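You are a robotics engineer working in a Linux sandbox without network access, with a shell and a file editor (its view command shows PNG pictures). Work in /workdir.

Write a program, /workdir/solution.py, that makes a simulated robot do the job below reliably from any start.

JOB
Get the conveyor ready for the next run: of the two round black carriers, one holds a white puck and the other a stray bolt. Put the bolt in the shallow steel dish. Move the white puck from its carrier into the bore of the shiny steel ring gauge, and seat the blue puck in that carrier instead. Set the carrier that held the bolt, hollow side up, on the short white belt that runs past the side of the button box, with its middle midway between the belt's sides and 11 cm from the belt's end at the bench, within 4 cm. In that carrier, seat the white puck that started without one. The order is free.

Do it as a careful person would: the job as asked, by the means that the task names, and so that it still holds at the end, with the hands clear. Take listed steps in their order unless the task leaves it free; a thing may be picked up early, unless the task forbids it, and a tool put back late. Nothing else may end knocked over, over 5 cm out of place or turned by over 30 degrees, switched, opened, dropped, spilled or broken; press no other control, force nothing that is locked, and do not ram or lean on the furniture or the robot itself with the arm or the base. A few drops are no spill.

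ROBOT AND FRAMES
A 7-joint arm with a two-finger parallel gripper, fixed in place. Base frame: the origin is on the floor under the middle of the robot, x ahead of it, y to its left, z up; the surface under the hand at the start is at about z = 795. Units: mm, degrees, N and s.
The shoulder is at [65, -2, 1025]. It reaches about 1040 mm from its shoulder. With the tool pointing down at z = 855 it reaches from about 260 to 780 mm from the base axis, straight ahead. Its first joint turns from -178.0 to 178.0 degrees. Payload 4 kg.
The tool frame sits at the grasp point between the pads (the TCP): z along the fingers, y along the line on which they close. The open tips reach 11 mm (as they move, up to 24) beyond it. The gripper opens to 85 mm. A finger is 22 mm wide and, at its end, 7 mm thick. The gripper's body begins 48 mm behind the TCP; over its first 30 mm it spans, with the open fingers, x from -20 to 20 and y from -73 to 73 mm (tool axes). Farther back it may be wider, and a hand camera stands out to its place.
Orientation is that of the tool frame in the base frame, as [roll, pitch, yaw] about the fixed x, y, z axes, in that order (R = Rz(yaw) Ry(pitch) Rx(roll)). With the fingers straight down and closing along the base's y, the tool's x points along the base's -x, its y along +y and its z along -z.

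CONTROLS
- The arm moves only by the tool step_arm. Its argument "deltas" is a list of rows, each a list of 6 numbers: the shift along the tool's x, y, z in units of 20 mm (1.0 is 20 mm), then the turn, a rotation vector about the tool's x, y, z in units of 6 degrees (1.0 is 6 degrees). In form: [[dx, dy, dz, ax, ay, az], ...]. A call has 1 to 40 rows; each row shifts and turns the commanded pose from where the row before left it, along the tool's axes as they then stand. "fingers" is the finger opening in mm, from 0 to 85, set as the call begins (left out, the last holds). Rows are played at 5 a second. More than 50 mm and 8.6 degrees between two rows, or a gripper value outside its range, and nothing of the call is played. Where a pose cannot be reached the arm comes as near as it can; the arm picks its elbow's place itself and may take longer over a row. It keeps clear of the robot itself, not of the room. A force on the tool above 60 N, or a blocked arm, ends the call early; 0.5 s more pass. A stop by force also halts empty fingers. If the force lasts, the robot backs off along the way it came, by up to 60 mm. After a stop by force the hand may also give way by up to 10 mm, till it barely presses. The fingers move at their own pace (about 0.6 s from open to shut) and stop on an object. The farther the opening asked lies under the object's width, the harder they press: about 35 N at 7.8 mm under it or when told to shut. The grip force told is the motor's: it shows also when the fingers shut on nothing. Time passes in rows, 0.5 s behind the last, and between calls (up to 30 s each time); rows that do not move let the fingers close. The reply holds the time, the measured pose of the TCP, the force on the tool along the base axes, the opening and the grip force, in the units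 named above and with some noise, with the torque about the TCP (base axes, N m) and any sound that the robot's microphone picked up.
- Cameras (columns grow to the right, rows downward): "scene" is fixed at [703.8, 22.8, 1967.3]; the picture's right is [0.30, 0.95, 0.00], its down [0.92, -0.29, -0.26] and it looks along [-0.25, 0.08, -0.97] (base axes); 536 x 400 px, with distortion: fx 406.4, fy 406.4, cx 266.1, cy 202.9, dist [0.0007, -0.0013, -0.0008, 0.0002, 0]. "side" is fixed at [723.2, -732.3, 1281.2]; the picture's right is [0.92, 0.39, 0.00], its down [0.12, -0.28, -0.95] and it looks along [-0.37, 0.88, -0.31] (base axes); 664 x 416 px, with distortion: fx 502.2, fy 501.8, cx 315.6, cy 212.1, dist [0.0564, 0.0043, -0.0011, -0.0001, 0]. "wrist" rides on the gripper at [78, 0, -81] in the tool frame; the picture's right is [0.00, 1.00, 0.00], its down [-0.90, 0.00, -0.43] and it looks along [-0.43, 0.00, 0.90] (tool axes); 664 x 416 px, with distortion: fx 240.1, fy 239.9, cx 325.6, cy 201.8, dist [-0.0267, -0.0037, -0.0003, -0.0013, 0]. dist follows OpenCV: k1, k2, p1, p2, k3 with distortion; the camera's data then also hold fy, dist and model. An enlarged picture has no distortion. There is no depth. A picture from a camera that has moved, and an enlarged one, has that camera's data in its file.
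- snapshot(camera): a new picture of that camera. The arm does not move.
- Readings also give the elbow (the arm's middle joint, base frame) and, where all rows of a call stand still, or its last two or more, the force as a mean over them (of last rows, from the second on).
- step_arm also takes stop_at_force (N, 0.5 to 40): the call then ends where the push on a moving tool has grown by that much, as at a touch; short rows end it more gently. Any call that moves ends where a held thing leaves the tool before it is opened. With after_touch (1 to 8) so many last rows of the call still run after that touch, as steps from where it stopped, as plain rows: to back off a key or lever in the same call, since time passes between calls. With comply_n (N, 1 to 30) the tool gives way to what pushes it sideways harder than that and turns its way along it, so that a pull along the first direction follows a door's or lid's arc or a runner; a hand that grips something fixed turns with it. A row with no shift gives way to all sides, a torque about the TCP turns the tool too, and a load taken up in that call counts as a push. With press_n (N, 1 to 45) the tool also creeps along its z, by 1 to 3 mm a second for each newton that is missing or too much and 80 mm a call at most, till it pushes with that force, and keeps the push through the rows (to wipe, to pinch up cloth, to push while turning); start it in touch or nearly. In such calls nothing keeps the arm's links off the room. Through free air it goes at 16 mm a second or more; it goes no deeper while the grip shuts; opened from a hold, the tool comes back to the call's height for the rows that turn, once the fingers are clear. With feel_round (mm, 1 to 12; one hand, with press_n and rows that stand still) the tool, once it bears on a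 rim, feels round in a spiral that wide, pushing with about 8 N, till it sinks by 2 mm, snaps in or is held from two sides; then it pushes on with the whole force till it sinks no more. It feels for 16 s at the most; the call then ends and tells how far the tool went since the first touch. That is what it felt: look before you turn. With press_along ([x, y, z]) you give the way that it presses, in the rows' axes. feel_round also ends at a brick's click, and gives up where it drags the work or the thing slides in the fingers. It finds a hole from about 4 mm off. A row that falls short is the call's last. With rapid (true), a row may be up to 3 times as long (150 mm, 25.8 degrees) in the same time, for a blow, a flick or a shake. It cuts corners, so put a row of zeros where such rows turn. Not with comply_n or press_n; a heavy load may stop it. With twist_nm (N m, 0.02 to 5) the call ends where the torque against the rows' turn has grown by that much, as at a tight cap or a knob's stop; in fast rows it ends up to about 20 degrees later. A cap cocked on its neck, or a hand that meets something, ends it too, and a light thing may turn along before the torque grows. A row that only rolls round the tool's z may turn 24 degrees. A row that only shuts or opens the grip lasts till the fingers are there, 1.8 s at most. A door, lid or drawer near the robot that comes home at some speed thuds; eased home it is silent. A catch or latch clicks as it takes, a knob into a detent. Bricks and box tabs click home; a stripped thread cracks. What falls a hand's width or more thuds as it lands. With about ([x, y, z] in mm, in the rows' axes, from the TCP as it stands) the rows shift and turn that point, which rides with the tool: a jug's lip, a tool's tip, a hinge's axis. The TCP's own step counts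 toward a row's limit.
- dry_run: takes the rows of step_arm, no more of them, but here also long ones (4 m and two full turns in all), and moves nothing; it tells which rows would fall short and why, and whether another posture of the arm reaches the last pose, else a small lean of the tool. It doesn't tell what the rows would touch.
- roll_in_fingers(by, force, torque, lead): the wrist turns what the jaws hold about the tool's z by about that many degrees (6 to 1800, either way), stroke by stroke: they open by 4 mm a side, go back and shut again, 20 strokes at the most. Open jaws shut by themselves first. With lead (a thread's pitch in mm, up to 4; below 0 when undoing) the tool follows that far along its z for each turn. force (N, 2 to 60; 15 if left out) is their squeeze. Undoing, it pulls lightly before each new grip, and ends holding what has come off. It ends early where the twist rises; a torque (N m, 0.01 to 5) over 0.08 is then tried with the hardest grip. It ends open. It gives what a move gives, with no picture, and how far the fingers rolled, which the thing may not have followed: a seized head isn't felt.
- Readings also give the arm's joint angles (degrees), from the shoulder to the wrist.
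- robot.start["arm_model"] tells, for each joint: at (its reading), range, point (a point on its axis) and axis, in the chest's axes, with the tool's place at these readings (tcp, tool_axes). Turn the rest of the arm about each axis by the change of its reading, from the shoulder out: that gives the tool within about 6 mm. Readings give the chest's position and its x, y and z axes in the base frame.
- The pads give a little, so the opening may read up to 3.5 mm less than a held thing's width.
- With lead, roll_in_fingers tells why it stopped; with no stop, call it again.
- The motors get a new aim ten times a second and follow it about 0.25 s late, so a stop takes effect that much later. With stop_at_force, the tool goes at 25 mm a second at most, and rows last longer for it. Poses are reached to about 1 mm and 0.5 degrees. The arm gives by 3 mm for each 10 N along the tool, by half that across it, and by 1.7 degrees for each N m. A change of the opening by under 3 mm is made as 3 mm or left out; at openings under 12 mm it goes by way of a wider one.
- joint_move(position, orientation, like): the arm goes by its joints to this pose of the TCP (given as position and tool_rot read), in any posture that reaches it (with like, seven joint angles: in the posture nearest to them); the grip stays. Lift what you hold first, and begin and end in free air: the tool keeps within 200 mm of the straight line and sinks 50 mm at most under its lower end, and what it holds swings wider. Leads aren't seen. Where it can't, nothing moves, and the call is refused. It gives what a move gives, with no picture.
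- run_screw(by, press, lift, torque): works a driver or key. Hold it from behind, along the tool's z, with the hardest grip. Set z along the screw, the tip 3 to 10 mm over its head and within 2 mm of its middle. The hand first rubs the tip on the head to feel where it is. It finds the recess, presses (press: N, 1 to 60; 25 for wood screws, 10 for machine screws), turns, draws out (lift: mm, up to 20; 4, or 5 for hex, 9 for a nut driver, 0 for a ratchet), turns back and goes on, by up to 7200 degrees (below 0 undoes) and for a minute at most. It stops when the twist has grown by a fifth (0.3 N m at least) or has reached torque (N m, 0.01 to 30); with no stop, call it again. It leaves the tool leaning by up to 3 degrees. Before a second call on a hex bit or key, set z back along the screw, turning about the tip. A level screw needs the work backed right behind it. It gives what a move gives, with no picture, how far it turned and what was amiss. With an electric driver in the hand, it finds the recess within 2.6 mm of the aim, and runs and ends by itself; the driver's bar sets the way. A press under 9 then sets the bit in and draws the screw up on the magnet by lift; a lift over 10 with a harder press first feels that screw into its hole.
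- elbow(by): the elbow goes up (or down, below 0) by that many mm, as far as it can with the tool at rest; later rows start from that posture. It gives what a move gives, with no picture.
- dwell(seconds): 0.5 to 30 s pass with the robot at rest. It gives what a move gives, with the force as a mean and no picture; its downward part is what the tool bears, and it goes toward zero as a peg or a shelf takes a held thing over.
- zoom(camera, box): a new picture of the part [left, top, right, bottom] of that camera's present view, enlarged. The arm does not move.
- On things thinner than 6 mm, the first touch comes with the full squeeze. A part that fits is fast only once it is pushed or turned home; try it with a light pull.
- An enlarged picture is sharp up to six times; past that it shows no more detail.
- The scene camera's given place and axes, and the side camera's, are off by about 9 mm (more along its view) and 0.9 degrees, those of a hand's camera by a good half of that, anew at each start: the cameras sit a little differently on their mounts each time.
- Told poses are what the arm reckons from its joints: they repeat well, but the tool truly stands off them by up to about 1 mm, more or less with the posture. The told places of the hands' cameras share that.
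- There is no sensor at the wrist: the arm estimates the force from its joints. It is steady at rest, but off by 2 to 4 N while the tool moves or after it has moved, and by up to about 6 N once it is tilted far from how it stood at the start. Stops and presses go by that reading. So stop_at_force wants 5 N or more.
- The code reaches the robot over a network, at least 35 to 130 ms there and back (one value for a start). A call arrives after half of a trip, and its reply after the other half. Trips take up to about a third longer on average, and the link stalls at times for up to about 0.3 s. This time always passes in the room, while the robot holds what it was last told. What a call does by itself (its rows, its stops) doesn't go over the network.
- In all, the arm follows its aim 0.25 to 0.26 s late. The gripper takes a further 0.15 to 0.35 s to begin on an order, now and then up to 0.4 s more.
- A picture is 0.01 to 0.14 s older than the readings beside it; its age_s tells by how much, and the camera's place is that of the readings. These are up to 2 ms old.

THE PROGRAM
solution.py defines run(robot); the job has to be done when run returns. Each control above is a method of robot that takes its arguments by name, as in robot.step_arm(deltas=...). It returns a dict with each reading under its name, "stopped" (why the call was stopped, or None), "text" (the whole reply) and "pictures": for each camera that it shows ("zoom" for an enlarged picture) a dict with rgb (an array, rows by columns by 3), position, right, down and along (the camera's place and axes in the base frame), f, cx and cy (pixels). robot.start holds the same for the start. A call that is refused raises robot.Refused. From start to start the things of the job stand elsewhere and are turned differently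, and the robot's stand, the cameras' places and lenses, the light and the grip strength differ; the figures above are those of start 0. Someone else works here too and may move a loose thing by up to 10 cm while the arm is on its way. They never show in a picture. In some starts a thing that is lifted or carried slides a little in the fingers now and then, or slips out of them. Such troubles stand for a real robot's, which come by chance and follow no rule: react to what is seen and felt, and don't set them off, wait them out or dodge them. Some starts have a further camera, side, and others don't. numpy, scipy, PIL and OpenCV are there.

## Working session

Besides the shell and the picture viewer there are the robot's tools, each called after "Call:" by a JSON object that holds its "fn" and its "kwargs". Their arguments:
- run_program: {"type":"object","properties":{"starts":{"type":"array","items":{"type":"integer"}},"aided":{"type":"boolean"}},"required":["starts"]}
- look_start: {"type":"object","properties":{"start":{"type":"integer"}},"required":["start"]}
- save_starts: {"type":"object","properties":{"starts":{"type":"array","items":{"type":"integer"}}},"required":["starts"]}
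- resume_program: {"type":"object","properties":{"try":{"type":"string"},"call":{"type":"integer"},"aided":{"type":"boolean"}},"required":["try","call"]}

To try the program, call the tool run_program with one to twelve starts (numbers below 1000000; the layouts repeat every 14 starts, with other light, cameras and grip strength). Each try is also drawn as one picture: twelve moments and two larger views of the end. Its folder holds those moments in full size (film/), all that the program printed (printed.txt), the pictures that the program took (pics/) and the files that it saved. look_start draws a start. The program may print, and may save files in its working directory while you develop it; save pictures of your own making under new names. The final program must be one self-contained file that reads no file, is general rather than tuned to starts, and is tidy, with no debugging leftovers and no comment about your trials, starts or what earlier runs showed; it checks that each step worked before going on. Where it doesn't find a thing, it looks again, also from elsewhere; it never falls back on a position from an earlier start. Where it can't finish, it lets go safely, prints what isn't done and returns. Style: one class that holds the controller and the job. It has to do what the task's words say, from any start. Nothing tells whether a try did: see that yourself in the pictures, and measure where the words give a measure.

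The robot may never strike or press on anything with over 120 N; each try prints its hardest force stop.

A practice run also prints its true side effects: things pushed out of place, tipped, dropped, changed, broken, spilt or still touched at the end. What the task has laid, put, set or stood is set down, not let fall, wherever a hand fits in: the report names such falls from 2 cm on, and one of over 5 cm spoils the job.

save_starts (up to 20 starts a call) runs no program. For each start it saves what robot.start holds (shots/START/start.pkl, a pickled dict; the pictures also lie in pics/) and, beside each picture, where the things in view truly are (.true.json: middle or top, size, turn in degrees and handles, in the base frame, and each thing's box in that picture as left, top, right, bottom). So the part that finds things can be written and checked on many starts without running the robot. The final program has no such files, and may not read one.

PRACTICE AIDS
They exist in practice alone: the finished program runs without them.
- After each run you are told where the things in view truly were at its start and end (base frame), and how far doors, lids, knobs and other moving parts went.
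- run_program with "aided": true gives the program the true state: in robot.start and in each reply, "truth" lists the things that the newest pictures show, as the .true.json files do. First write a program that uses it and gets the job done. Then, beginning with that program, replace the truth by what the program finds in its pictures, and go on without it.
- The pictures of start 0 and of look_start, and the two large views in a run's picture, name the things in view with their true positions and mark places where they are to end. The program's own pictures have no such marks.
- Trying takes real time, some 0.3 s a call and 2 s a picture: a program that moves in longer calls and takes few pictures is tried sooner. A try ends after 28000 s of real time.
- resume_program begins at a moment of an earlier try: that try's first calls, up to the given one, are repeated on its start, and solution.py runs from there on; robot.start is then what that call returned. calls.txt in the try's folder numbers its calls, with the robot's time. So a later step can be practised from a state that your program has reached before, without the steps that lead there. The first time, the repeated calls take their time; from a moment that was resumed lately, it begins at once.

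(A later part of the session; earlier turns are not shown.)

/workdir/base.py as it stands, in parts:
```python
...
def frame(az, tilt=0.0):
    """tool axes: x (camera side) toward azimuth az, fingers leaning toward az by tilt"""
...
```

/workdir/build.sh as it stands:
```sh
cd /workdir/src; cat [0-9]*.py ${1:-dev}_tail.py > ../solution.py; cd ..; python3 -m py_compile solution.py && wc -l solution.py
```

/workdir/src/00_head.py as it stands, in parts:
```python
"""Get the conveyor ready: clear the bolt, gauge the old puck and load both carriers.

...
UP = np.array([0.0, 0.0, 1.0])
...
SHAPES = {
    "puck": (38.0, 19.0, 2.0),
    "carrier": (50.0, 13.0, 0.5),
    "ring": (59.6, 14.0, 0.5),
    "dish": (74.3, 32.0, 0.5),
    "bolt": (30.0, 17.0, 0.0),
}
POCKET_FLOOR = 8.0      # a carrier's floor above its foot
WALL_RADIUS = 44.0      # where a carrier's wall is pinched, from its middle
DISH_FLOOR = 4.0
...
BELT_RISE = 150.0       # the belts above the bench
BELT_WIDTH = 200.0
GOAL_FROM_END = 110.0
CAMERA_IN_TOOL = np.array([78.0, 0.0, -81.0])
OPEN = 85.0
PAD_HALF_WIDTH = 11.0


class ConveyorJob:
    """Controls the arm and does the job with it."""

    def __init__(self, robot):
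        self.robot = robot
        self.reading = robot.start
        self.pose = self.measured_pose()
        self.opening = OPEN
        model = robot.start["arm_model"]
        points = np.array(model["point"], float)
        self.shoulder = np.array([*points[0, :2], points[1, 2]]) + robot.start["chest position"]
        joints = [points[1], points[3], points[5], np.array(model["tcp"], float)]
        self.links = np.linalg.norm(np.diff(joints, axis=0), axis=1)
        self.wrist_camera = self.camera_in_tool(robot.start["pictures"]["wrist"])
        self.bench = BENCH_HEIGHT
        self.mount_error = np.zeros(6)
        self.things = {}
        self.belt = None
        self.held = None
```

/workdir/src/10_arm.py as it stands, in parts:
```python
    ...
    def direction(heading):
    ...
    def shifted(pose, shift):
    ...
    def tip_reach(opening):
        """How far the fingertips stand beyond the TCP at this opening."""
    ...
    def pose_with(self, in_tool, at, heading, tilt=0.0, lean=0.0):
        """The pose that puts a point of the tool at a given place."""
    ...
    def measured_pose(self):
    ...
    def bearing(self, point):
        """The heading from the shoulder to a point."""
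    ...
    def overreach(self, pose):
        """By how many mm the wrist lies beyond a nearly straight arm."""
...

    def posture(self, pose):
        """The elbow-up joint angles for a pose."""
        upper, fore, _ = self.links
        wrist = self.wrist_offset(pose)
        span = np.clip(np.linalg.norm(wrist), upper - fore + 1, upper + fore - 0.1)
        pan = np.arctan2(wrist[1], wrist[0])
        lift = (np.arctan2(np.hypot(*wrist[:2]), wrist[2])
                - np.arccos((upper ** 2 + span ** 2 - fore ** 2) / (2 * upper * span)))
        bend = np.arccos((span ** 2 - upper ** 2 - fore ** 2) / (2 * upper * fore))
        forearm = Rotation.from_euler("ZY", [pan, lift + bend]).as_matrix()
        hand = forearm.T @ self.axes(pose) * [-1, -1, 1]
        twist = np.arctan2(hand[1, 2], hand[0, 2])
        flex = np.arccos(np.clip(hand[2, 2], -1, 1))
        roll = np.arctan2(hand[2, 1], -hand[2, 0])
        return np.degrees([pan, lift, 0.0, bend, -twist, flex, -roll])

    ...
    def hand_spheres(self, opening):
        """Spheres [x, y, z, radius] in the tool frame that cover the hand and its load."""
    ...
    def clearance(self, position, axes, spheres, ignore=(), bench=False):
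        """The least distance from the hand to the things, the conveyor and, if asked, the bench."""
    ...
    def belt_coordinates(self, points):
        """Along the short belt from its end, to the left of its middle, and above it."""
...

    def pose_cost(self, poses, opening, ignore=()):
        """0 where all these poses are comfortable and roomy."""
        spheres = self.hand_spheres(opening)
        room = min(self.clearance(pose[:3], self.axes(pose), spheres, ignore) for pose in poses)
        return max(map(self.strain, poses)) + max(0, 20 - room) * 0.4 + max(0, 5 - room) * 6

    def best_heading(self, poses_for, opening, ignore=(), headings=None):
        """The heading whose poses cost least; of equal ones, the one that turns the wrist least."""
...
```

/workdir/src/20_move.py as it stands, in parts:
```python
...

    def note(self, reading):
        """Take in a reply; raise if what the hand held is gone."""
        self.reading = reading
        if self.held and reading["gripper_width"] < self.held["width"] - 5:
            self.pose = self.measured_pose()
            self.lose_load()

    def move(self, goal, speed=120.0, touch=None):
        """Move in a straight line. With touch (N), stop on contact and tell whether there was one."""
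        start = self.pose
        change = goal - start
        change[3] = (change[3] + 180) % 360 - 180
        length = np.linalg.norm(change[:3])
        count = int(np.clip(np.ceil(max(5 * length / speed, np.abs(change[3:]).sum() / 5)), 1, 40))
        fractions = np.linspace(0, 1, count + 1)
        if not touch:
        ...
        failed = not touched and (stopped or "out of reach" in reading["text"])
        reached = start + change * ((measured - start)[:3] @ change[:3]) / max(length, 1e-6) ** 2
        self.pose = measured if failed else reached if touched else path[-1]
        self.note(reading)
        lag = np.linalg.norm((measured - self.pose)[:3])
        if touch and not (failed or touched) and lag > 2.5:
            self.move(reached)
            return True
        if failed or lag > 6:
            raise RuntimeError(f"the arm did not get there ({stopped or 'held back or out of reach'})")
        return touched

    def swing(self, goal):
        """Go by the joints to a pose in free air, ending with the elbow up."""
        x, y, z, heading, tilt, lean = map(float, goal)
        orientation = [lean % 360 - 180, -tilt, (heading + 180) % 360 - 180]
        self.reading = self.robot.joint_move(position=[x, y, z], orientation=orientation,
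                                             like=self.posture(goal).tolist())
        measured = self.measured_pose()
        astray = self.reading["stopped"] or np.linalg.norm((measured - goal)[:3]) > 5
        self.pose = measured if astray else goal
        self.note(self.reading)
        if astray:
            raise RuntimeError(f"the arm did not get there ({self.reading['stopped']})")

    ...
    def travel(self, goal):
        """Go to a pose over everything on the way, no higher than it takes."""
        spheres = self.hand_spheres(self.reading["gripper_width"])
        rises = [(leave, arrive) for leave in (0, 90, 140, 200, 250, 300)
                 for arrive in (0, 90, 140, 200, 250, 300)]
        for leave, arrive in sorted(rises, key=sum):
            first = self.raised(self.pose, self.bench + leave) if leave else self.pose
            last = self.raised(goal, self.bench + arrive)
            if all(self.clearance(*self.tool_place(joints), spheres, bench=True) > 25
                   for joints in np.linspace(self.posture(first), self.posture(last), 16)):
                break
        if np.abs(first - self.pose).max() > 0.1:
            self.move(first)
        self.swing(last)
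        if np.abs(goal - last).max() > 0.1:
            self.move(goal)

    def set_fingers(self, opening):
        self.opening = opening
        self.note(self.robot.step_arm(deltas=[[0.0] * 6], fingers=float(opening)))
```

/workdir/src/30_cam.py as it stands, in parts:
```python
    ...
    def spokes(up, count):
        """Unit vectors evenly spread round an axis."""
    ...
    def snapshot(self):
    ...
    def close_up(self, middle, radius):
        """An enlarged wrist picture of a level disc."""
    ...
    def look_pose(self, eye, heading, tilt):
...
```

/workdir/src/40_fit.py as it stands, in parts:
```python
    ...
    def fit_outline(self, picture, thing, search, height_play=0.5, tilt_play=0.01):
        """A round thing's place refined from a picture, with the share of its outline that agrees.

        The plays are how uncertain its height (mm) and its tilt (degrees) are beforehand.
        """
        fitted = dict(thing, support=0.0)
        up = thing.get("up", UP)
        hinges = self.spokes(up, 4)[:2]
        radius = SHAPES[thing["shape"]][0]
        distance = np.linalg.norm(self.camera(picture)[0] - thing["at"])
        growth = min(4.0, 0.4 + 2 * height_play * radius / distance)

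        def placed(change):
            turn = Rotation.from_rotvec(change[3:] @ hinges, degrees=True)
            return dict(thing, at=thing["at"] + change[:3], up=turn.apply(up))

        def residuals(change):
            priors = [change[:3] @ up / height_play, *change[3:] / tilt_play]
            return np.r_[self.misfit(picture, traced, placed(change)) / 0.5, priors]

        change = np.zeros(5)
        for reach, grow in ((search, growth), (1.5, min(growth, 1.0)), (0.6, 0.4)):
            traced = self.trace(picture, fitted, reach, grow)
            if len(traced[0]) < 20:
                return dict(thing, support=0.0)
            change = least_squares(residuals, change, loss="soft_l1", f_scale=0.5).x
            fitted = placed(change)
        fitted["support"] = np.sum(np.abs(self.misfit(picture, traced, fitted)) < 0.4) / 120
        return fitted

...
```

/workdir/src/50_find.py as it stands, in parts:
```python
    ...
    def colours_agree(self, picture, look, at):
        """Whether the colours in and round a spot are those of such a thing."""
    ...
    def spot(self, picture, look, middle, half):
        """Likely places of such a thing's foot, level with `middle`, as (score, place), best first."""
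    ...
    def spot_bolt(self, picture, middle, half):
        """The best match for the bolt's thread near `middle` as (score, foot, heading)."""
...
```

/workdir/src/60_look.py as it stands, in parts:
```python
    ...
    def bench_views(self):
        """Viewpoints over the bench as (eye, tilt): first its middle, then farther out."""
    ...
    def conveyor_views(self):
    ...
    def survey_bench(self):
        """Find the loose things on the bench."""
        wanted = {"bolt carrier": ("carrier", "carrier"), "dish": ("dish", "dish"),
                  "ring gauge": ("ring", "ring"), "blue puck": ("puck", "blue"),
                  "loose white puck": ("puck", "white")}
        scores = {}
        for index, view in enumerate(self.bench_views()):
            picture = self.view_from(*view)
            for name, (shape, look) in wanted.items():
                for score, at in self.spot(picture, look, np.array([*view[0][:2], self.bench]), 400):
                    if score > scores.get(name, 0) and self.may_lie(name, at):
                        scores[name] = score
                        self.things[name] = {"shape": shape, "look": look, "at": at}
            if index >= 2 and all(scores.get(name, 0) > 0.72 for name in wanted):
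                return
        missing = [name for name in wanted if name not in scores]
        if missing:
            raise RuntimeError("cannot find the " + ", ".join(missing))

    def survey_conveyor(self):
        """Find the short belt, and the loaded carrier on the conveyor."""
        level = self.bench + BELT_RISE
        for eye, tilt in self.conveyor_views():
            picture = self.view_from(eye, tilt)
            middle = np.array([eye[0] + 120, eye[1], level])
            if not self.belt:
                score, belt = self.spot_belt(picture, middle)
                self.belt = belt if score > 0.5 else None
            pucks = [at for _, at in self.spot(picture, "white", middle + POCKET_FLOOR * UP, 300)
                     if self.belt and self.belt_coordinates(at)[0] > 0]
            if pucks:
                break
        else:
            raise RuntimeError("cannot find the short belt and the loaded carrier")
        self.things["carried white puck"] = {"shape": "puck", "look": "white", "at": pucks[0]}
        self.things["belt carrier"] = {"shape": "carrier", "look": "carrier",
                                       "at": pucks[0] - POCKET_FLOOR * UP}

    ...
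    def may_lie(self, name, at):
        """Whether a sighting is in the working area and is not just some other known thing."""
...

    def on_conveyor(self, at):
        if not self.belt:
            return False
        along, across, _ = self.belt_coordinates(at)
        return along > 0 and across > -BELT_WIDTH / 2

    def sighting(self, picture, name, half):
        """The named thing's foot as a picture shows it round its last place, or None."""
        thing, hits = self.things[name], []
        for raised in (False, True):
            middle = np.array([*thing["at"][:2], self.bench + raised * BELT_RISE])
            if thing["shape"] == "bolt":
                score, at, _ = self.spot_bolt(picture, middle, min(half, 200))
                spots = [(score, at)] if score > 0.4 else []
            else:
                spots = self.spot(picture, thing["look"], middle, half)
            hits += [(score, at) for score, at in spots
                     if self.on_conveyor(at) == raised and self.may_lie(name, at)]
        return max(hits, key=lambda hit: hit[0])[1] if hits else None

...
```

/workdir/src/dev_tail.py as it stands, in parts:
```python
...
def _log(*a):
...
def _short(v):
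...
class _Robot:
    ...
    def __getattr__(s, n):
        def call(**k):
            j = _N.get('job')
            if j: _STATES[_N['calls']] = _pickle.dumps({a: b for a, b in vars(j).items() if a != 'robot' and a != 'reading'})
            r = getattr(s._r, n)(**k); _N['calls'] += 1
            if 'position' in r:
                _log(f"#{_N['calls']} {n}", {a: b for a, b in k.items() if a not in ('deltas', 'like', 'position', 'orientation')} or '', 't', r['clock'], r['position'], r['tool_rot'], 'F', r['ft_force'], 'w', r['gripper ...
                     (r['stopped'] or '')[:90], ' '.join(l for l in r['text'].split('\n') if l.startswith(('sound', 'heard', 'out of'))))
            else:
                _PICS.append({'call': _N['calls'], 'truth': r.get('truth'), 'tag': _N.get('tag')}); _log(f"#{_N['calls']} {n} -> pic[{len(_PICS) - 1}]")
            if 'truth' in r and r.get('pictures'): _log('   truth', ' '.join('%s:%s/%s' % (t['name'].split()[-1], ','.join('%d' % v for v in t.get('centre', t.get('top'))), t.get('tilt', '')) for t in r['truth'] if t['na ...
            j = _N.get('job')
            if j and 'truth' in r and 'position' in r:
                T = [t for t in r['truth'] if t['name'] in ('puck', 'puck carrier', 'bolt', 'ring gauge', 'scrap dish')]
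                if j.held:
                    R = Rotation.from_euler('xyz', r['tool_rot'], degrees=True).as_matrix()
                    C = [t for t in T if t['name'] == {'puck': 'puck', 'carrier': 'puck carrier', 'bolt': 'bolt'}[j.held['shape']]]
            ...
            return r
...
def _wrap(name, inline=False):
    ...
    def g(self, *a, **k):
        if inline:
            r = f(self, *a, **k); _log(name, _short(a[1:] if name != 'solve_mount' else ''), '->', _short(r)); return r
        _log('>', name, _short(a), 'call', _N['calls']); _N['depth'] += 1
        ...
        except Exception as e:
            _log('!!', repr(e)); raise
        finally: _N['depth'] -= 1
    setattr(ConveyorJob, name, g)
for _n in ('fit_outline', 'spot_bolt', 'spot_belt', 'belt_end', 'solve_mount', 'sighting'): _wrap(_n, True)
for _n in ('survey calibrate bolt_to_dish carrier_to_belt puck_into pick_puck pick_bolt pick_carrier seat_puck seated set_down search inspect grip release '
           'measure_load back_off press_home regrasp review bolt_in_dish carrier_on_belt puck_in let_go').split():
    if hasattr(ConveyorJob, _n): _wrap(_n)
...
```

Call:
{"fn": "resume_program", "kwargs": {"try": "010_start0", "call": 116, "aided": true}}

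```text
start 0: the program ran to its end; ended at 358 s after 50 calls; force stops 0; side effects: puck is still touched; picture: runs/012_start0/film.png
truly, at the start (base frame, mm): bolt middle [383.0, 40.0, 812.0], turned -90.0 degrees; scrap dish top [475.0, 522.0, 799.0], turned -97.0 degrees; puck middle [746.0, 314.0, 963.0], turned -90.0 degrees; ring gauge bore top [217.0, 109.0, 795.0], turned -91.0 degrees; puck middle [295.0, -134.0, 804.0], turned 88.0 degrees; carrier top [746.0, 314.0, 953.0], turned -90.0 degrees; puck carrier middle [383.0, 40.0, 801.0], turned -90.0 degrees; cross belt start top [750.0, 110.0, 945.0], turned -90.0 degrees; puck middle [406.0, 207.0, 804.0], turned 146.0 degrees; carrier top [383.0, 40.0, 803.0], turned -90.0 degrees; ring gauge middle [217.0, 109.0, 802.0], turned -91.0 degrees
truly, at the end (base frame, mm): bolt middle [475.0, 519.0, 808.0], turned -131.0 degrees; scrap dish top [475.0, 522.0, 799.0], turned -97.0 degrees; puck middle [218.0, 109.0, 835.0], turned 31.0 degrees; ring gauge bore top [218.0, 109.0, 795.0], turned -89.0 degrees; puck middle [295.0, -134.0, 804.0], turned 88.0 degrees; carrier top [746.0, 314.0, 953.0], turned -90.0 degrees; puck carrier middle [744.0, 115.0, 951.0], turned 1.0 degrees; cross belt start top [750.0, 110.0, 945.0], turned -90.0 degrees; puck middle [743.0, 115.0, 962.0], turned 75.0 degrees; carrier top [744.0, 115.0, 953.0], turned 1.0 degrees; ring gauge middle [218.0, 109.0, 802.0], turned -89.0 degrees
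truly, parts that move: start button slides from 0 (shut) to 4 (open) mm: -0 at the start, -0 to -0 on the way, -0 at the end; stop button slides from 0 (shut) to 4 (open) mm: -0 at the start, -0 to -0 on the way, -0 at the end; direction switch turns from -30 (shut) to 30 (open) degrees: -30 at the start, -30 to -30 on the way, -30 at the end; reset button slides from 0 (shut) to 4 (open) mm: -0 at the start, -0 to -0 on the way, -0 at the end; jog button slides from 0 (shut) to 4 (open) mm: -0 at the start, -0 to -0 on the way, -0 at the end; camera hold switch turns from -30 (shut) to 30 (open) degrees: -30 at the start, -30 to -30 on the way, -30 at the end
, 1.8] w76.0 puck [221.0, 111.0, 812.0]/0 ring [221.0, 111.0] 7.0s stopped in row 5: it sank and bears again, or is held from two sides; the commanded pose is now the measured one []
-0.7,0 hover d=-0.2,0.1,0.3 F[-0.5, -1.0, 0.5] w76.0 puck [217.0, 108.0, 824.0]/0 ring [221.0, 111.0]
    touch d=-0.4,-0.1,-5.5 F[-0.2, -0.4, 1.9] w76.0 puck [218.0, 108.0, 819.0]/0 ring [221.0, 111.0]
    feel d=-3.4,-4.2,-11.7 F[0.2, -1.7, 2.4] w76.0 puck [222.0, 110.0, 812.0]/1 ring [222.0, 110.0] 6.9s stopped in row 5: it sank and bears again, or is held from two sides; the commanded pose is now the measured one []
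0,1.5 hover d=0.3,1.4,0.2 F[1.9, -1.6, -1.1] w76.0 puck [216.0, 108.0, 824.0]/0 ring [222.0, 110.0]
    touch d=0.2,1.1,-5.2 F[1.2, -2.2, 0.1] w76.0 puck [216.0, 108.0, 819.0]/0 ring [222.0, 110.0]
    feel d=1.5,-1.0,-5.5 F[-0.9, 0.2, 4.7] w76.0 puck [216.0, 110.0, 818.0]/0 ring [222.0, 110.0] 17.2s None []
1.5,0 hover d=1.3,-0.2,0.1 F[0.7, -1.5, 0.6] w76.0 puck [216.0, 109.0, 824.0]/0 ring [222.0, 110.0]
    touch d=1.2,-0.3,-5.5 F[0.9, -1.5, 2.4] w76.0 puck [216.0, 110.0, 818.0]/0 ring [222.0, 110.0]
    feel d=2.4,-3.0,-5.6 F[-0.2, -3.7, 5.8] w76.0 puck [217.0, 112.0, 818.0]/0 ring [222.0, 109.0] 17.2s None []
-1.5,0 hover d=-1.5,0.1,0.1 F[-0.5, -2.1, -0.2] w76.0 puck [218.0, 107.0, 824.0]/0 ring [222.0, 109.0]
    touch d=-1.2,0.2,-5.5 F[0.4, -2.2, 0.6] w76.0 puck [218.0, 108.0, 819.0]/0 ring [222.0, 109.0]
    feel d=-5.1,-2.0,-11.6 F[0.1, -2.2, 1.9] w76.0 puck [222.0, 107.0, 813.0]/0 ring [222.0, 107.0] 7.3s stopped in row 5: it sank and bears again, or is held from two sides; the commanded pose is now the measured one []
0,-2.5 hover d=-0.6,-2.2,-0.1 F[0.1, -2.4, -0.5] w76.0 puck [219.0, 110.0, 824.0]/0 ring [222.0, 107.0]
    touch d=-0.3,-2.6,-5.6 F[0.4, -2.1, 1.8] w76.0 puck [219.0, 110.0, 819.0]/0 ring [222.0, 107.0]
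    feel d=-0.0,-1.1,-11.6 F[0.0, -2.5, 1.4] w76.0 puck [218.0, 109.0, 813.0]/0 ring [218.0, 109.0] 11.8s stopped in row 5: it sank and bears again, or is held from two sides; the commanded pose is now the measured one []
2.5,0 hover d=2.6,-0.3,0.3 F[1.9, -2.9, -0.7] w76.0 puck [215.0, 110.0, 825.0]/0 ring [218.0, 109.0]
    touch d=2.7,-0.3,-5.9 F[1.2, -2.0, 1.3] w76.0 puck [215.0, 110.0, 819.0]/0 ring [218.0, 109.0]
    feel d=-0.1,-0.8,-11.6 F[-0.1, -3.4, 2.4] w76.0 puck [218.0, 109.0, 813.0]/0 ring [218.0, 109.0] 4.5s stopped in row 5: it sank and bears again, or is held from two sides; the commanded pose is now the measured one []
```

```bash
cd /workdir; cat $(ls -d runs/* | tail -1)/printed.txt | cut -c1-330
```

```text
0,0 hover d=-0.0,-0.3,0.3 F[0.0, -1.8, -0.2] w76.0 puck [217.0, 109.0, 824.0]/0 ring [217.0, 109.0]
    touch d=0.3,-0.4,-6.1 F[0.5, -2.0, 0.2] w76.0 puck [217.0, 109.0, 818.0]/0 ring [217.0, 109.0]
    feel d=2.8,-2.2,-11.8 F[-2.2, -4.7, 6.9] w76.0 puck [216.0, 112.0, 812.0]/0 ring [216.0, 112.0] 17.6s None []
0,0.7 hover d=0.1,0.5,-0.1 F[0.6, -1.4, -0.5] w76.0 puck [217.0, 108.0, 824.0]/0 ring [219.0, 113.0]
    touch d=-0.0,0.5,-5.0 F[0.9, -1.3, 1.4] w76.0 puck [217.0, 108.0, 819.0]/0 ring [219.0, 113.0]
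    feel d=1.0,-1.9,-5.5 F[-0.3, 0.4, 6.2] w76.0 puck [218.0, 110.0, 818.0]/0 ring [219.0, 112.0] 17.2s None []
0,-0.7 hover d=0.3,-0.8,0.2 F[-0.5, -1.2, 0.3] w76.0 puck [217.0, 109.0, 824.0]/0 ring [219.0, 112.0]
    touch d=0.2,-1.0,-5.3 F[0.2, -1.4, 2.1] w76.0 puck [217.0, 109.0, 818.0]/0 ring [219.0, 112.0]
    feel d=-0.9,-4.7,-11.7 F[0.0, -1.5, 2.4] w76.0 puck [221.0, 111.0, 812.0]/0 ring [221.0, 112.0] 6.6s stopped in row 5: it sank and bears again, or is held from two sides; the commanded pose is now the measured one []
0.7,0 hover d=0.5,-0.4,0.2 F[-0.5, -2.5, 0.2] w76.0 puck [217.0, 109.0, 824.0]/0 ring [221.0, 112.0]
    touch d=0.5,-0.3,-5.6 F[-0.5, -2.4, 1.5] w76.0 puck [217.0, 109.0, 819.0]/0 ring [221.0, 112.0]
    feel d=-1.4,-4.2,-11.5 F[-0.4, -1.6, 1.8] w76.0 puck [221.0, 111.0, 812.0]/0 ring [221.0, 111.0] 7.0s stopped in row 5: it sank and bears again, or is held from two sides; the commanded pose is now the measured one []
-0.7,0 hover d=-0.2,0.1,0.3 F[-0.5, -1.0, 0.5] w76.0 puck [217.0, 108.0, 824.0]/0 ring [221.0, 111.0]
    touch d=-0.4,-0.1,-5.5 F[-0.2, -0.4, 1.9] w76.0 puck [218.0, 108.0, 819.0]/0 ring [221.0, 111.0]
    feel d=-3.4,-4.2,-11.7 F[0.2, -1.7, 2.4] w76.0 puck [222.0, 110.0, 812.0]/1 ring [222.0, 110.0] 6.9s stopped in row 5: it sank and bears again, or is held from two sides; the commanded pose is now the measured one []
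0,1.5 hover d=0.3,1.4,0.2 F[1.9, -1.6, -1.1] w76.0 puck [216.0, 108.0, 824.0]/0 ring [222.0, 110.0]
    touch d=0.2,1.1,-5.2 F[1.2, -2.2, 0.1] w76.0 puck [216.0, 108.0, 819.0]/0 ring [222.0, 110.0]
    feel d=1.5,-1.0,-5.5 F[-0.9, 0.2, 4.7] w76.0 puck [216.0, 110.0, 818.0]/0 ring [222.0, 110.0] 17.2s None []
1.5,0 hover d=1.3,-0.2,0.1 F[0.7, -1.5, 0.6] w76.0 puck [216.0, 109.0, 824.0]/0 ring [222.0, 110.0]
    touch d=1.2,-0.3,-5.5 F[0.9, -1.5, 2.4] w76.0 puck [216.0, 110.0, 818.0]/0 ring [222.0, 110.0]
    feel d=2.4,-3.0,-5.6 F[-0.2, -3.7, 5.8] w76.0 puck [217.0, 112.0, 818.0]/0 ring [222.0, 109.0] 17.2s None []
-1.5,0 hover d=-1.5,0.1,0.1 F[-0.5, -2.1, -0.2] w76.0 puck [218.0, 107.0, 824.0]/0 ring [222.0, 109.0]
    touch d=-1.2,0.2,-5.5 F[0.4, -2.2, 0.6] w76.0 puck [218.0, 108.0, 819.0]/0 ring [222.0, 109.0]
    feel d=-5.1,-2.0,-11.6 F[0.1, -2.2, 1.9] w76.0 puck [222.0, 107.0, 813.0]/0 ring [222.0, 107.0] 7.3s stopped in row 5: it sank and bears again, or is held from two sides; the commanded pose is now the measured one []
0,-2.5 hover d=-0.6,-2.2,-0.1 F[0.1, -2.4, -0.5] w76.0 puck [219.0, 110.0, 824.0]/0 ring [222.0, 107.0]
    touch d=-0.3,-2.6,-5.6 F[0.4, -2.1, 1.8] w76.0 puck [219.0, 110.0, 819.0]/0 ring [222.0, 107.0]
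    feel d=-0.0,-1.1,-11.6 F[0.0, -2.5, 1.4] w76.0 puck [218.0, 109.0, 813.0]/0 ring [218.0, 109.0] 11.8s stopped in row 5: it sank and bears again, or is held from two sides; the commanded pose is now the measured one []
2.5,0 hover d=2.6,-0.3,0.3 F[1.9, -2.9, -0.7] w76.0 puck [215.0, 110.0, 825.0]/0 ring [218.0, 109.0]
    touch d=2.7,-0.3,-5.9 F[1.2, -2.0, 1.3] w76.0 puck [215.0, 110.0, 819.0]/0 ring [218.0, 109.0]
    feel d=-0.1,-0.8,-11.6 F[-0.1, -3.4, 2.4] w76.0 puck [218.0, 109.0, 813.0]/0 ring [218.0, 109.0] 4.5s stopped in row 5: it sank and bears again, or is held from two sides; the commanded pose is now the measured one []
```

```bash
cd /workdir; python3 - <<'E'
def edit(p,*pairs):
    s=open(p).read()
    for a,b in pairs:
        if isinstance(a,tuple):
            i=s.index(a[0]); k=s.index(a[1],i) if a[1] else len(s); s=s[:i]+b+s[k:]
        else:
            assert a in s,(p,a); s=s.replace(a,b)
    open(p,'w').write(s)

edit('src/00_head.py',
('''POCKET_FLOOR = 8.0 ''','''# Their upper sides: heights at distances from their middles.
PROFILES = {
    "puck": ([38.0], [19.0]),
    "carrier": ([39.4, 39.5, 50.0], [8.0, 13.0, 13.0]),
    "ring": ([37.9, 38.0, 60.0], [0.0, 14.0, 14.0]),
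    "dish": ([52.0, 75.0], [4.0, 32.0]),
}
POCKET_FLOOR = 8.0 '''),
('''PAD_HALF_WIDTH = 11.0
''','''PAD_HALF_WIDTH = 11.0
THREAD_SCORE = 0.42     # the least match that counts as the bolt
'''),
('''

class ConveyorJob:''','''

class Mishap(Exception):
    """A step went wrong and may be tried again."""


class NotFound(Mishap):
    """A thing was looked for from everywhere in vain."""


class ConveyorJob:'''))

edit('src/10_arm.py',
('''    def posture(self, pose):''','''    def leaned_to_reach(self, pose, pivot):
        """The pose with the hand leaned back, about a point, as far as the reach demands."""
        in_tool = (pivot - pose[:3]) @ self.axes(pose)
        outward = self.direction(self.bearing(pose) - pose[3])[:2]
        for angle in range(25):
            leaned = self.pose_with(in_tool, pivot, pose[3], *(pose[4:] + angle * outward))
            if self.overreach(self.shifted(leaned, 12 * UP)) < 0:
                break
        return leaned

    def posture(self, pose):'''),
('''    def pose_cost(self''','''    def on_conveyor(self, points):
        if not self.belt:
            return np.zeros(points.shape[:-1], bool)
        place = self.belt_coordinates(points)
        return (place[..., 0] > 0) & (place[..., 1] > -BELT_WIDTH / 2)

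    def ground(self, points, ignore=()):
        """The height of the bench, the belts or the things on them at these places."""
        heights = self.bench + BELT_RISE * self.on_conveyor(points)
        for name, thing in self.things.items():
            if name not in ignore and thing["shape"] in PROFILES and not thing.get("lost"):
                distance = np.linalg.norm((points - thing["at"])[..., :2], axis=-1)
                top = np.interp(distance, *PROFILES[thing["shape"]], right=-np.inf)
                heights = np.maximum(heights, thing["at"][2] + top)
        return heights

    def resting_plane(self, at, offsets, ignore=()):
        """Height and slope at which a thing lies whose underside covers these offsets from `at`."""
        slopes = np.mgrid[-30:31, -30:31].reshape(2, -1).T / 50
        levels = (self.ground(at + offsets, ignore) - slopes @ offsets[:, :2].T).max(axis=1)
        best = np.argmin(levels + np.linalg.norm(slopes, axis=1))
        return levels[best], np.r_[slopes[best], 0.0]

    def neighbours(self, at, gap):
        """The names of the things that come within `gap` of a place."""
        return [name for name, thing in self.things.items()
                if np.linalg.norm((thing["at"] - at)[:2]) < SHAPES[thing["shape"]][0] + gap]

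    def pose_cost(self'''))

edit('src/20_move.py',
(('    def note','    def move'),'''    def note(self, reading):
        """Take in a reply; raise if what the hand held is gone."""
        self.reading = reading
        if self.held and reading["grasp_force"] < 8:
            self.reading = self.robot.dwell(seconds=0.5)
        if self.held and self.reading["gripper_width"] < self.held["width"] - 5:
            self.lose_load()

'''),
('def move(self, goal, speed=120.0, touch=None):','def move(self, goal, speed=120.0, touch=None, slack=6.0):'),
('if failed or lag > 6:','if failed or lag > slack:'),
('''    def swing(self''','''    def rise(self, height):
        """Go straight up into free air, and take the arm's pose as it then is."""
        self.move(self.raised(self.pose, self.pose[2] + height), speed=60, slack=np.inf)
        self.pose = self.measured_pose()

    def lower(self, pose):
        """Go down till something is touched, slowly near the pose where that is due."""
        return (self.move(self.shifted(pose, 7 * UP), speed=25, touch=8)
                or self.move(self.shifted(pose, -7 * UP), speed=8, touch=6))

    def press(self, force, **options):
        """Push straight down with this force from where the hand touches."""
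        down = -UP @ self.axes(self.pose)
        self.reading = self.robot.step_arm(deltas=[[0.0] * 6] * 6, press_n=force,
                                           press_along=down.tolist(), **options)
        self.pose = self.measured_pose()
        self.note(self.reading)

    def swing(self'''),
(('        rises = [(leave','        for leave, arrive in sorted'),'''        heights = (0, 70, 90, 115, 150, 210, 250, 300)
        rises = [(leave, arrive) for leave in heights for arrive in heights]
'''),
("bench=True) > 25","bench=True) > 18"),
('''    def set_fingers(self, opening):
        self.opening = opening
''','''    def carry(self, goal):
        """Travel with any load kept low: it changes level just in front of the conveyor."""
        ends = [(pose, pose[:3] + self.axes(pose) @ self.held["at"])
                for pose in (self.pose, goal) if self.held]
        high = [(pose, load) for pose, load in ends if self.on_conveyor(load)]
        if len(high) != 1:
            return self.travel(goal)
        pose, load = high[0]
        back = (self.belt_coordinates(load)[0] + 100) * self.direction(self.belt["heading"])
        upper = lower = self.shifted(pose, -back)
        spheres = self.hand_spheres(self.held["width"])
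        while self.clearance(lower[:3] - 10 * UP, self.axes(lower), spheres, bench=True) > 28:
            lower = self.shifted(lower, -10 * UP)
        if pose is goal:
            self.travel(lower)
            self.move(upper)
            self.move(goal)
        else:
            self.move(upper)
            self.move(lower)
            self.travel(goal)

    def set_fingers(self, opening):
'''))
edit('src/00_head.py',("        self.opening = OPEN\n",""))
edit('src/40_fit.py',("growth = min(4.0,","growth = min(5.0,"))

edit('src/60_look.py',
(('    def on_conveyor','    def sighting'),''),
(('    def sighting',None),'''    def sighting(self, name, half):
        """A round thing's foot as seen from here within `half` mm of its last place, or None."""
        thing, picture, hits = self.things[name], self.snapshot(), []
        for raised in (False, True):
            for height in (0, 12):
                middle = np.array([*thing["at"][:2], self.bench + raised * BELT_RISE + height])
                hits += [(score, at) for score, at in self.spot(picture, thing["look"], middle, half)
                         if self.on_conveyor(at) == raised and self.may_lie(name, at)]
        return max(hits, key=lambda hit: hit[0])[1] if hits else None

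    def scan_for_bolt(self):
        """The bolt's foot, if enlarged pictures of the bench under the camera show it."""
        pose = self.measured_pose()
        under = np.array([*(pose[:3] + self.axes(pose) @ CAMERA_IN_TOOL)[:2], self.bench])
        tiles = [75 * row * self.direction(pose[3]) + 140 * column * self.direction(pose[3] + 90)
                 for row in range(-3, 3) for column in (-1, 0, 1)]
        for tile in sorted(tiles, key=np.linalg.norm):
            score, at, _ = self.spot_bolt(self.close_up(under + tile, 62), under + tile, 75)
            if score > THREAD_SCORE:
                return at
        return None

    def search(self, name):
        """Find a thing again: from above its last place, then from all over the cell."""
        thing = self.things[name]
        high = self.on_conveyor(thing["at"])
        eye, tilt = np.array([*thing["at"][:2], self.bench + 330 + 110 * high]), 20 + 15 * high
        heading = self.best_heading(lambda heading: [self.look_pose(eye, heading, tilt)], OPEN)
        views = self.bench_views() + ([] if name == "bolt" else self.conveyor_views())
        views.sort(key=lambda view: np.linalg.norm((view[0] - eye)[:2]))
        poses = [self.look_pose(eye, heading, tilt)] + [self.look_pose(at, 0.0, tilt) for at, tilt in views]
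        for index, pose in enumerate(poses):
            self.travel(self.raised(pose, 0))
            at = self.scan_for_bolt() if name == "bolt" else self.sighting(name, 500 if index else 170)
            if at is not None:
                thing.update(at=at, up=UP, lost=False, strayed=True)
                return
        raise NotFound(f"cannot find the {name}")

    def measure(self, name, search=10.0, height_play=3.0, support=0.55):
        """Refine a round thing's place from where the hand is; tell whether it was seen there."""
        thing = self.things[name]
        radius, height, _ = SHAPES[thing["shape"]]
        picture = self.close_up(thing["at"] + height * UP, radius + search + 6)
        if thing.get("strayed") and not self.held:
            underside = np.concatenate([ring * self.spokes(UP, 36) for ring in (radius / 2, radius - 2)])
            up = UP - self.resting_plane(thing["at"], underside, [name])[1]
            thing["up"], height_play = up / np.linalg.norm(up), 8.0
        seen = self.fit_outline(picture, thing, search, height_play)
        if seen["support"] < support or not self.colours_agree(picture, thing["look"], seen["at"]):
            return False
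        thing.update(seen)
        return True

    def inspect(self, name, poses_for, opening=OPEN, ignore=(), **options):
        """Go to the first of poses_for(thing's foot, heading) and measure the thing; return the heading."""
        for _ in range(3):
            if self.things[name].get("lost"):
                self.search(name)
            at = self.things[name]["at"]
            heading = self.best_heading(lambda heading: poses_for(at, heading), opening, (name, *ignore))
            self.carry(self.raised(poses_for(at, heading)[0], 0))
            if self.measure(name, **options):
                return heading
            self.things[name]["lost"] = True
        raise NotFound(f"cannot make out the {name}")

    def look_down_on(self, name, height, **options):
        """Measure a round thing from this far straight above it."""
        def poses_for(at, heading):
            return [self.look_pose(at + height * UP, heading, self.tilt_to_reach(at))]
        self.inspect(name, poses_for, **options)
        return self.things[name]["at"]

'''))
E
cat > src/70_hand.py <<'E'
    # ------------------------------------------------------------------ holding things

    def grip(self, name, narrowest, widest):
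        """Shut the fingers on a thing, take it over as the hand's load and lift it."""
        self.set_fingers(0)
        width = self.reading["gripper_width"]
        if not narrowest <= width <= widest:
            raise Mishap(f"the fingers did not close on the {name}")
        thing, pose = self.things.pop(name), self.measured_pose()
        axes = self.axes(pose)
        self.held = {"name": name, "shape": thing["shape"], "look": thing["look"], "width": width,
                     "at": (thing["at"] - pose[:3]) @ axes, "up": thing.get("up", UP) @ axes}
        self.rise(30)

    def load_place(self):
        """The held thing in the base frame."""
        pose = self.measured_pose()
        axes = self.axes(pose)
        return {"shape": self.held["shape"], "look": self.held["look"], "handled": True,
                "at": pose[:3] + axes @ self.held["at"], "up": axes @ self.held["up"]}

    def lose_load(self):
        name, thing = self.held["name"], self.load_place()
        thing["at"][2] = self.bench + BELT_RISE * self.on_conveyor(thing["at"])
        self.things[name], self.held = dict(thing, up=UP, lost=True, fell=True), None
        raise Mishap(f"the {name} slipped out of the fingers")

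    def release(self):
        """Open the fingers and rise clear of what they held."""
        opening = min(OPEN, self.held["width"] + 14)
        self.things[self.held["name"]], self.held = dict(self.load_place(), up=UP), None
        self.set_fingers(opening)
        self.rise(30)

    def level_pose(self, at, heading):
        """The pose that holds the load level with its foot at a place."""
        x, y, z = self.held["up"]
        return self.pose_with(self.held["at"], at, heading, np.degrees(np.arcsin(x)),
                              np.degrees(np.arctan2(-y, -z)))

    def measure_load(self, picture=None, search=10.0):
        """See how a puck sits in the fingers now; tell whether it could be made out."""
        load = self.load_place()
        radius, height, _ = SHAPES[load["shape"]]
        picture = picture or self.close_up(load["at"] + height * load["up"], radius + search + 4)
        seen = self.fit_outline(picture, load, search, height_play=8)
        if seen["support"] < 0.45:
            return False
        pose = self.measured_pose()
        self.held["at"] = (seen["at"] - pose[:3]) @ self.axes(pose)
        return True

    def set_down(self, at, heading):
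        """Bring the load over a place, lower it till it rests, and let go."""
        radius = SHAPES[self.held["shape"]][0]
        near_edge = at - radius * self.direction(self.bearing(at))
        pose = self.leaned_to_reach(self.level_pose(at, heading), near_edge)
        self.carry(self.raised(pose, pose[2] + 28))
        if not (self.lower(pose) or self.lower(self.shifted(pose, -15 * UP))):
            raise Mishap(f"nothing bears the {self.held['name']} there")
        self.release()

    def put_aside(self):
        """Set the load down on the nearest free part of the bench."""
        here = self.load_place()["at"]
        places = [np.array([x, y, self.bench]) for x in range(340, 501, 20) for y in range(-60, 461, 20)]
        at = min(places, key=lambda at: np.linalg.norm(at - here) + 1000 * len(self.neighbours(at, 90)))
        self.set_down(at, self.best_heading(lambda heading: [self.level_pose(at, heading)],
                                            self.held["width"]))

    # ------------------------------------------------------------------ the bolt

    def bolt_grasp(self, at, lie):
        """The best (pose, opening, width, least depth) for a bolt lying among its neighbours."""
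        axis, across = self.direction(lie), self.direction(lie + 90)
        level, slope = self.resting_plane(at, np.outer(np.arange(-26, 27, 2), axis))
        options = [(lie, 24, 10, along * axis + aside * across)
                   for along in range(-28, 29, 7) for aside in (0, -4, 4)]
        options += [(lie + 90, 76, 58, aside * across) for aside in (0, -4, 4, -8, 8)]
        grasps = []
        for heading, opening, width, offset in options:
            landings = []
            for margin in (1.5, 4.0):
                x, y = np.meshgrid(np.linspace(-1, 1, 7) * (PAD_HALF_WIDTH + margin),
                                   np.outer([-1, 1], opening / 2 + np.array([-2, 4, 7 + margin])))
                soles = (np.multiply.outer(x, self.direction(heading))
                         + np.multiply.outer(y, self.direction(heading + 90)))
                landings.append(self.ground(at + offset + soles).max())
            shank = level + slope @ offset + 5
            merit = np.minimum(shank - np.array(landings), 5).mean() - np.linalg.norm(offset) / 25 - width / 50
            tips = np.array([*(at + offset)[:2], landings[0]])
            grasps.append((merit, heading, opening, width, tips, shank))
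        _, heading, opening, width, tips, shank = max(grasps, key=lambda grasp: grasp[0])

        def poses_for(heading):
            return [self.leaned_to_reach(self.pose_with(self.tip_reach(opening) * UP, tips, heading), tips)]

        pose = poses_for(self.best_heading(poses_for, opening, self.neighbours(at, 45),
                                           headings=(heading, heading - 180)))[0]
        return pose, opening, width, pose[2] + shank - tips[2]

    def pick_bolt(self):
        self.set_fingers(OPEN)
        bolt = self.things["bolt"]
        if bolt.get("lost"):
            self.search("bolt")

        def poses_for(heading):
            return [self.look_pose(bolt["at"] + 215 * UP, heading, 22)]

        self.travel(poses_for(self.best_heading(poses_for, OPEN))[0])
        for name in set(self.neighbours(bolt["at"], 50)) - {"bolt"}:
            self.measure(name, height_play=0.7, support=0.35)
        bolt["at"][2] = self.ground(bolt["at"])
        score, bolt["at"], lie = self.spot_bolt(self.close_up(bolt["at"], 62), bolt["at"], 35)
        if score < THREAD_SCORE:
            bolt["lost"] = True
            raise Mishap("the bolt is not where it was")
        grasp, opening, width, highest = self.bolt_grasp(bolt["at"], lie)
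        self.set_fingers(opening)
        self.travel(self.raised(grasp, grasp[2] + 25))
        self.lower(grasp)
        if self.measured_pose()[2] > highest:
            raise Mishap("a finger landed on something beside the bolt")
        self.move(self.shifted(self.pose, (self.tip_reach(width) - self.tip_reach(opening) + 0.8) * UP))
        self.grip("bolt", width - 4, width + 11)

    # ------------------------------------------------------------------ the carrier

    def pick_carrier(self, name):
        """Pinch a carrier's wall, with one finger in its hollow."""
        self.set_fingers(OPEN)

        def grasp_at(at, heading):
            up = self.things[name].get("up", UP)
            outward = WALL_RADIUS * self.direction(heading + 90)
            grasps = []
            for side in (1, -1):
                tips = at + POCKET_FLOOR * up + side * (outward - (outward @ up) * up)
                pose = self.pose_with(self.tip_reach(22) * UP, tips, heading)
                grasps.append(self.leaned_to_reach(pose, tips))
            return min(grasps, key=lambda pose: self.pose_cost([pose], 24, [name, "conveyor"])
                       + np.abs(pose[4:]).sum())

        def poses_for(at, heading):
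            return [self.look_pose(at + 200 * UP, heading, 15), grasp_at(at, heading)]

        ignore = ["conveyor"] if self.on_conveyor(self.things[name]["at"]) else []
        heading = self.inspect(name, poses_for, 24, ignore, height_play=1)
        grasp = grasp_at(self.things[name]["at"], heading)
        self.set_fingers(24)
        self.move(self.raised(grasp, grasp[2] + 20))
        self.lower(grasp)
        if abs(self.measured_pose()[2] - grasp[2]) > 2.8:
            raise Mishap(f"the finger did not land in the {name}'s hollow")
        self.move(self.shifted(self.pose, 0.4 * UP))
        self.grip(name, 6, 17)

    # ------------------------------------------------------------------ the pucks

    def puck_grasp(self, at, heading, tilt, bare=1.5):
        """The pose whose pads leave only this many mm of a puck's side bare beneath them."""
        corner = np.array([-PAD_HALF_WIDTH, 0.0, self.tip_reach(75)])
        return self.pose_with(corner, at + bare * UP - 1.5 * self.direction(heading), heading, tilt)

    def tilt_to_reach(self, *places):
        """The hand's tilt at which it can bring a puck over all of these places."""
        for tilt in range(30, 56):
            if all(self.overreach(self.puck_grasp(at + 70 * UP, self.bearing(at), tilt)) < -8
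                   for at in places):
                break
        return float(tilt)

    def pick_puck(self, name, target, bare):
        """Take a puck across its middle, leaving `bare` mm free to go into the target."""
        self.set_fingers(OPEN)
        puck = self.things[name]
        if puck.get("lost"):
            self.search(name)
        tilt = self.tilt_to_reach(puck["at"], self.things[target]["at"])
        under = self.neighbours(puck["at"], -20) + ["conveyor"] * bool(self.on_conveyor(puck["at"]))

        def poses_for(at, heading):
            return [self.look_pose(at + 185 * UP, heading, tilt), self.puck_grasp(at, heading, tilt, bare)]

        heading = self.inspect(name, poses_for, ignore=under)
        at, up = puck["at"], puck["up"]
        aslant = up[2] < np.cos(np.radians(4))
        if aslant:
            downhill = np.degrees(np.arctan2(up[1], up[0]))
            heading = self.best_heading(lambda heading: poses_for(at, heading), OPEN, under,
                                        [downhill + turn for turn in (0, -25, 25, 155, 180, 205)])
            self.travel(poses_for(at, heading)[0])
        soles = at + np.outer([-46, 46], self.direction(heading + 90))
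        bare = np.clip(self.ground(soles, [name]).max() + 1 - at[2], bare, 8)
        grasp = self.puck_grasp(at, heading, tilt, bare)
        self.move(self.shifted(grasp, 22 * UP))
        self.move(grasp, speed=20, touch=8)
        if not self.measure(name, search=6, height_play=1):
            puck["lost"] = True
            raise Mishap(f"the {name} is not between the fingers")
        if np.linalg.norm((puck["at"] - at)[:2]) > 3.5 or self.measured_pose()[2] - grasp[2] + bare > 12:
            raise Mishap(f"the fingers do not get round the {name}")
        self.grip(name, 70, 80)
        if aslant:
            self.put_aside()
            raise Mishap(f"the {name} lay aslant and has to be taken anew")

    def line_up(self, target):
        """Bring the held puck just over the rim of a carrier or the ring, concentric with it."""
        thing = self.things[target]
        radius, rim, _ = SHAPES[thing["shape"]]

        def poses_for(at, heading):
            hover = self.level_pose(at + (rim + 5) * UP, heading)
            return [self.shifted(hover, 20 * UP - 70 * self.direction(heading)), hover]

        ignore = ["conveyor"] if self.on_conveyor(thing["at"]) else []
        heading = self.inspect(target, poses_for, self.held["width"], ignore, height_play=0.7, support=0.4)
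        self.measure_load()
        self.move(self.level_pose(thing["at"] + (rim + 22) * UP, heading))
        self.move(self.level_pose(thing["at"] + (rim + 5) * UP, heading), speed=25, touch=8)
        for _ in range(4):
            picture = self.close_up(thing["at"] + rim * UP, radius + 8)
            seen = self.fit_outline(picture, thing, 3.0, height_play=0.2)
            if seen["support"] < 0.4 or not self.measure_load(picture, search=5):
                raise Mishap(f"cannot line the puck up with the {target}")
            thing.update(seen)
            error = self.level_pose(thing["at"] + (rim + 5) * UP, heading) - self.measured_pose()
            if np.linalg.norm(error[:2]) < 0.4:
                break
            self.move(self.shifted(self.pose, error[:3]))

    def seat_puck(self, target, floor):
        """Lower the held puck into a carrier or the ring, whose floor lies this far above its foot."""
        self.line_up(target)
        thing = self.things[target]
        rim = SHAPES[thing["shape"]][1]

        def depth():
            return thing["at"][2] + rim - self.load_place()["at"][2]

        self.move(self.shifted(self.pose, (floor - rim + depth() - 4) * UP), speed=8, touch=6)
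        if thing["shape"] == "ring" and depth() < 3:
            self.press(10, feel_round=2.5)
            if depth() < 3:
                self.rise(30)
                self.put_aside()
                raise Mishap(f"the puck stays on the rim of the {target}")
        self.release()

    def press_home(self, name):
        """Push a puck down with the fingertips."""
        top = self.things[name]["at"] + SHAPES["puck"][1] * UP

        def poses_for(heading):
            return [self.leaned_to_reach(self.pose_with(self.tip_reach(20) * UP, top, heading), top)]

        self.set_fingers(20)
        pose = poses_for(self.best_heading(poses_for, 20, self.neighbours(top, 0)))[0]
        self.travel(self.raised(pose, pose[2] + 25))
        self.lower(pose)
        self.press(15)
        self.rise(40)
        self.set_fingers(OPEN)

E
cat > src/80_job.py <<'E'
    # ------------------------------------------------------------------ the steps and their checks

    def bolt_to_dish(self):
        if not self.held:
            self.pick_bolt()

        def poses_for(at, heading):
            rest = self.leaned_to_reach(self.level_pose(at + DISH_FLOOR * UP, heading), at)
            return [self.shifted(rest, 60 * UP - 25 * self.direction(heading)), rest]

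        heading = self.inspect("dish", poses_for, self.held["width"], height_play=1, support=0.3)
        self.set_down(self.things["dish"]["at"] + DISH_FLOOR * UP, heading)

    def bolt_in_dish(self):
        bolt = self.things["bolt"]
        if bolt.get("fell"):
            return False
        self.set_fingers(OPEN)
        floor = self.look_down_on("dish", 240, height_play=1, support=0.3) + DISH_FLOOR * UP
        score, at, _ = self.spot_bolt(self.close_up(floor, 68), floor, 45)
        bolt.update({"at": at} if score > THREAD_SCORE else {"lost": True})
        return score > THREAD_SCORE and np.linalg.norm(at - floor) < 45

    def belt_goal(self):
        return self.belt["end"] + GOAL_FROM_END * self.direction(self.belt["heading"])

    def carrier_to_belt(self):
        name, puck = "bolt carrier", "loose white puck"
        if not self.held and self.things[puck].get("handled") and self.puck_in(puck, name, POCKET_FLOOR):
            self.pick_puck(puck, name, 6.0)
        if self.held and self.held["name"] == puck:
            self.put_aside()
        if not self.held:
            self.pick_carrier(name)
        goal = self.belt_goal()
        self.set_down(goal, self.bearing(goal) + 90 * np.sign(self.held["at"][1]))

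    def carrier_on_belt(self):
        self.set_fingers(OPEN)
        at = self.look_down_on("bolt carrier", 210)
        return np.linalg.norm(at - self.belt_goal()) < 20

    def puck_into(self, name, target, floor):
        if not self.held:
            self.pick_puck(name, target, 6.0 if target == "ring gauge" else 1.5)
        self.seat_puck(target, floor)

    def puck_in(self, name, target, floor):
        """Whether a puck lies on the floor of the target; one that sticks is pushed home."""
        for pushed in (False, True):
            at = self.look_down_on(name, 210)
            thing = self.things[target]
            picture = self.close_up(at, SHAPES[thing["shape"]][0] + 12)
            around = dict(thing, at=np.array([*at[:2], thing["at"][2]]))
            seen = self.fit_outline(picture, around, 4.0)
            if seen["support"] < 0.55:
                return False
            thing.update(seen, lost=False)
            offset = at - seen["at"] - floor * UP
            if np.linalg.norm(offset[:2]) > 2.3:
                return False
            if offset[2] < 2.5 or pushed:
                return offset[2] < 2.5
            self.press_home(name)

    # ------------------------------------------------------------------ the job

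    def back_off(self):
        """Rise clear of whatever was met; fingers that hold no load are opened first."""
        try:
            if not self.held and self.reading["grasp_force"] > 5 and self.reading["gripper_width"] > 3:
                self.set_fingers(min(OPEN, self.reading["gripper_width"] + 14))
            self.rise(35)
        except (Mishap, self.robot.Refused):
            self.pose = self.measured_pose()

    def persist(self, step, tries=3):
        """Repeat a step till it returns anything but False, backing off after each mishap."""
        while tries > 0:
            tries -= 1
            try:
                if step() is not False:
                    return True
            except (Mishap, self.robot.Refused) as trouble:
                print(f"Trouble: {trouble}.")
                tries -= 4 * isinstance(trouble, NotFound)
                self.back_off()
        return False

    def let_go(self):
        """Put down what the hand still holds."""
        if self.held:
            self.persist(lambda: self.held and self.put_aside())

    def accomplish(self, name, do, check):
        """Work on one part of the job till it is seen to be done; tell whether it is."""
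        def step():
            if not self.held and self.things[name].get("handled") and check():
                return True
            self.worked = True
            do()
            return False

        done = self.persist(step, 14)
        self.let_go()
        return done

    def prepare(self):
        """Find everything, calibrate the camera and then place everything anew."""
        steps = (self.survey_bench, self.survey_conveyor, self.calibrate,
                 self.survey_conveyor, self.measure_belt, self.survey_bench)
        if not all(self.persist(step, 6) for step in steps):
            return False
        self.things["bolt"] = {"shape": "bolt", "look": "bolt",
                               "at": self.things["bolt carrier"]["at"] + POCKET_FLOOR * UP}
        return True

    def run(self):
        def puck_part(name, target, floor, after):
            return (name, target, after, lambda: self.puck_into(name, target, floor),
                    lambda: self.puck_in(name, target, floor))

        # What is to go where, which thing has to be dealt with first, how it is done and checked.
        parts = [("bolt", "dish", None, self.bolt_to_dish, self.bolt_in_dish),
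                 ("bolt carrier", "short belt", "bolt", self.carrier_to_belt, self.carrier_on_belt),
                 puck_part("loose white puck", "bolt carrier", POCKET_FLOOR, "bolt carrier"),
                 puck_part("carried white puck", "ring gauge", 0.0, None),
                 puck_part("blue puck", "belt carrier", POCKET_FLOOR, "carried white puck")]
        done = {name: False for name, *_ in parts}
        if self.prepare():
            for _ in range(4):      # a last round that finds nothing to do is the final check
                self.worked = False
                for name, _, after, do, check in parts:
                    if done.get(after, True) and not self.held:
                        done[name] = self.accomplish(name, do, check)
                if not self.worked:
                    break
        eye, tilt = self.bench_views()[0]
        self.persist(lambda: self.travel(self.look_pose(eye, 0.0, tilt)))
        for name, place, *_ in parts:
            if not done[name]:
                print(f"Not done: the {name} is not in its place, the {place}.")
        if all(done.values()):
            print("The conveyor is ready.")


E
sed -i 's/RuntimeError(/Mishap(/' src/[0-9]*.py
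sed -i 's/raise Mishap("cannot find/raise NotFound("cannot find/' src/60_look.py
sed -i 's/        self.held = None\n\n//' src/00_head.py
python3 - <<'E'
p='/workdir/src/00_head.py'; s=open(p).read()
s=s.replace("        self.held = None\n","        self.held = None\n        self.worked = False\n"); open(p,'w').write(s)
p='/workdir/src/dev_tail.py'; s=open(p).read()
s=s.replace("'measure_load back_off press_home regrasp review bolt_in_dish carrier_on_belt puck_in let_go'","'measure_load back_off press_home put_aside line_up bolt_in_dish carrier_on_belt puck_in let_go bolt_grasp'")
s=s.replace("'solve_mount', 'sighting')","'solve_mount', 'sighting', 'resting_plane')")
s=s.replace("_log(name, _short(a[1:] if name != 'solve_mount' else ''), '->', _short(r))","_log(name, _short(a[1:] if name not in ('solve_mount', 'resting_plane') else ''), '->', _short(r))")
s=s.replace("            _log('!!', repr(e)); raise","            if _N.get('last') is not e: _log('!!', repr(e))\n            _N['last'] = e; raise")
open(p,'w').write(s)
E
sh build.sh; python3 -m pyflakes solution.py 2>&1 | head
```

```text
1333 solution.py
python3.13: No module named pyflakes
```

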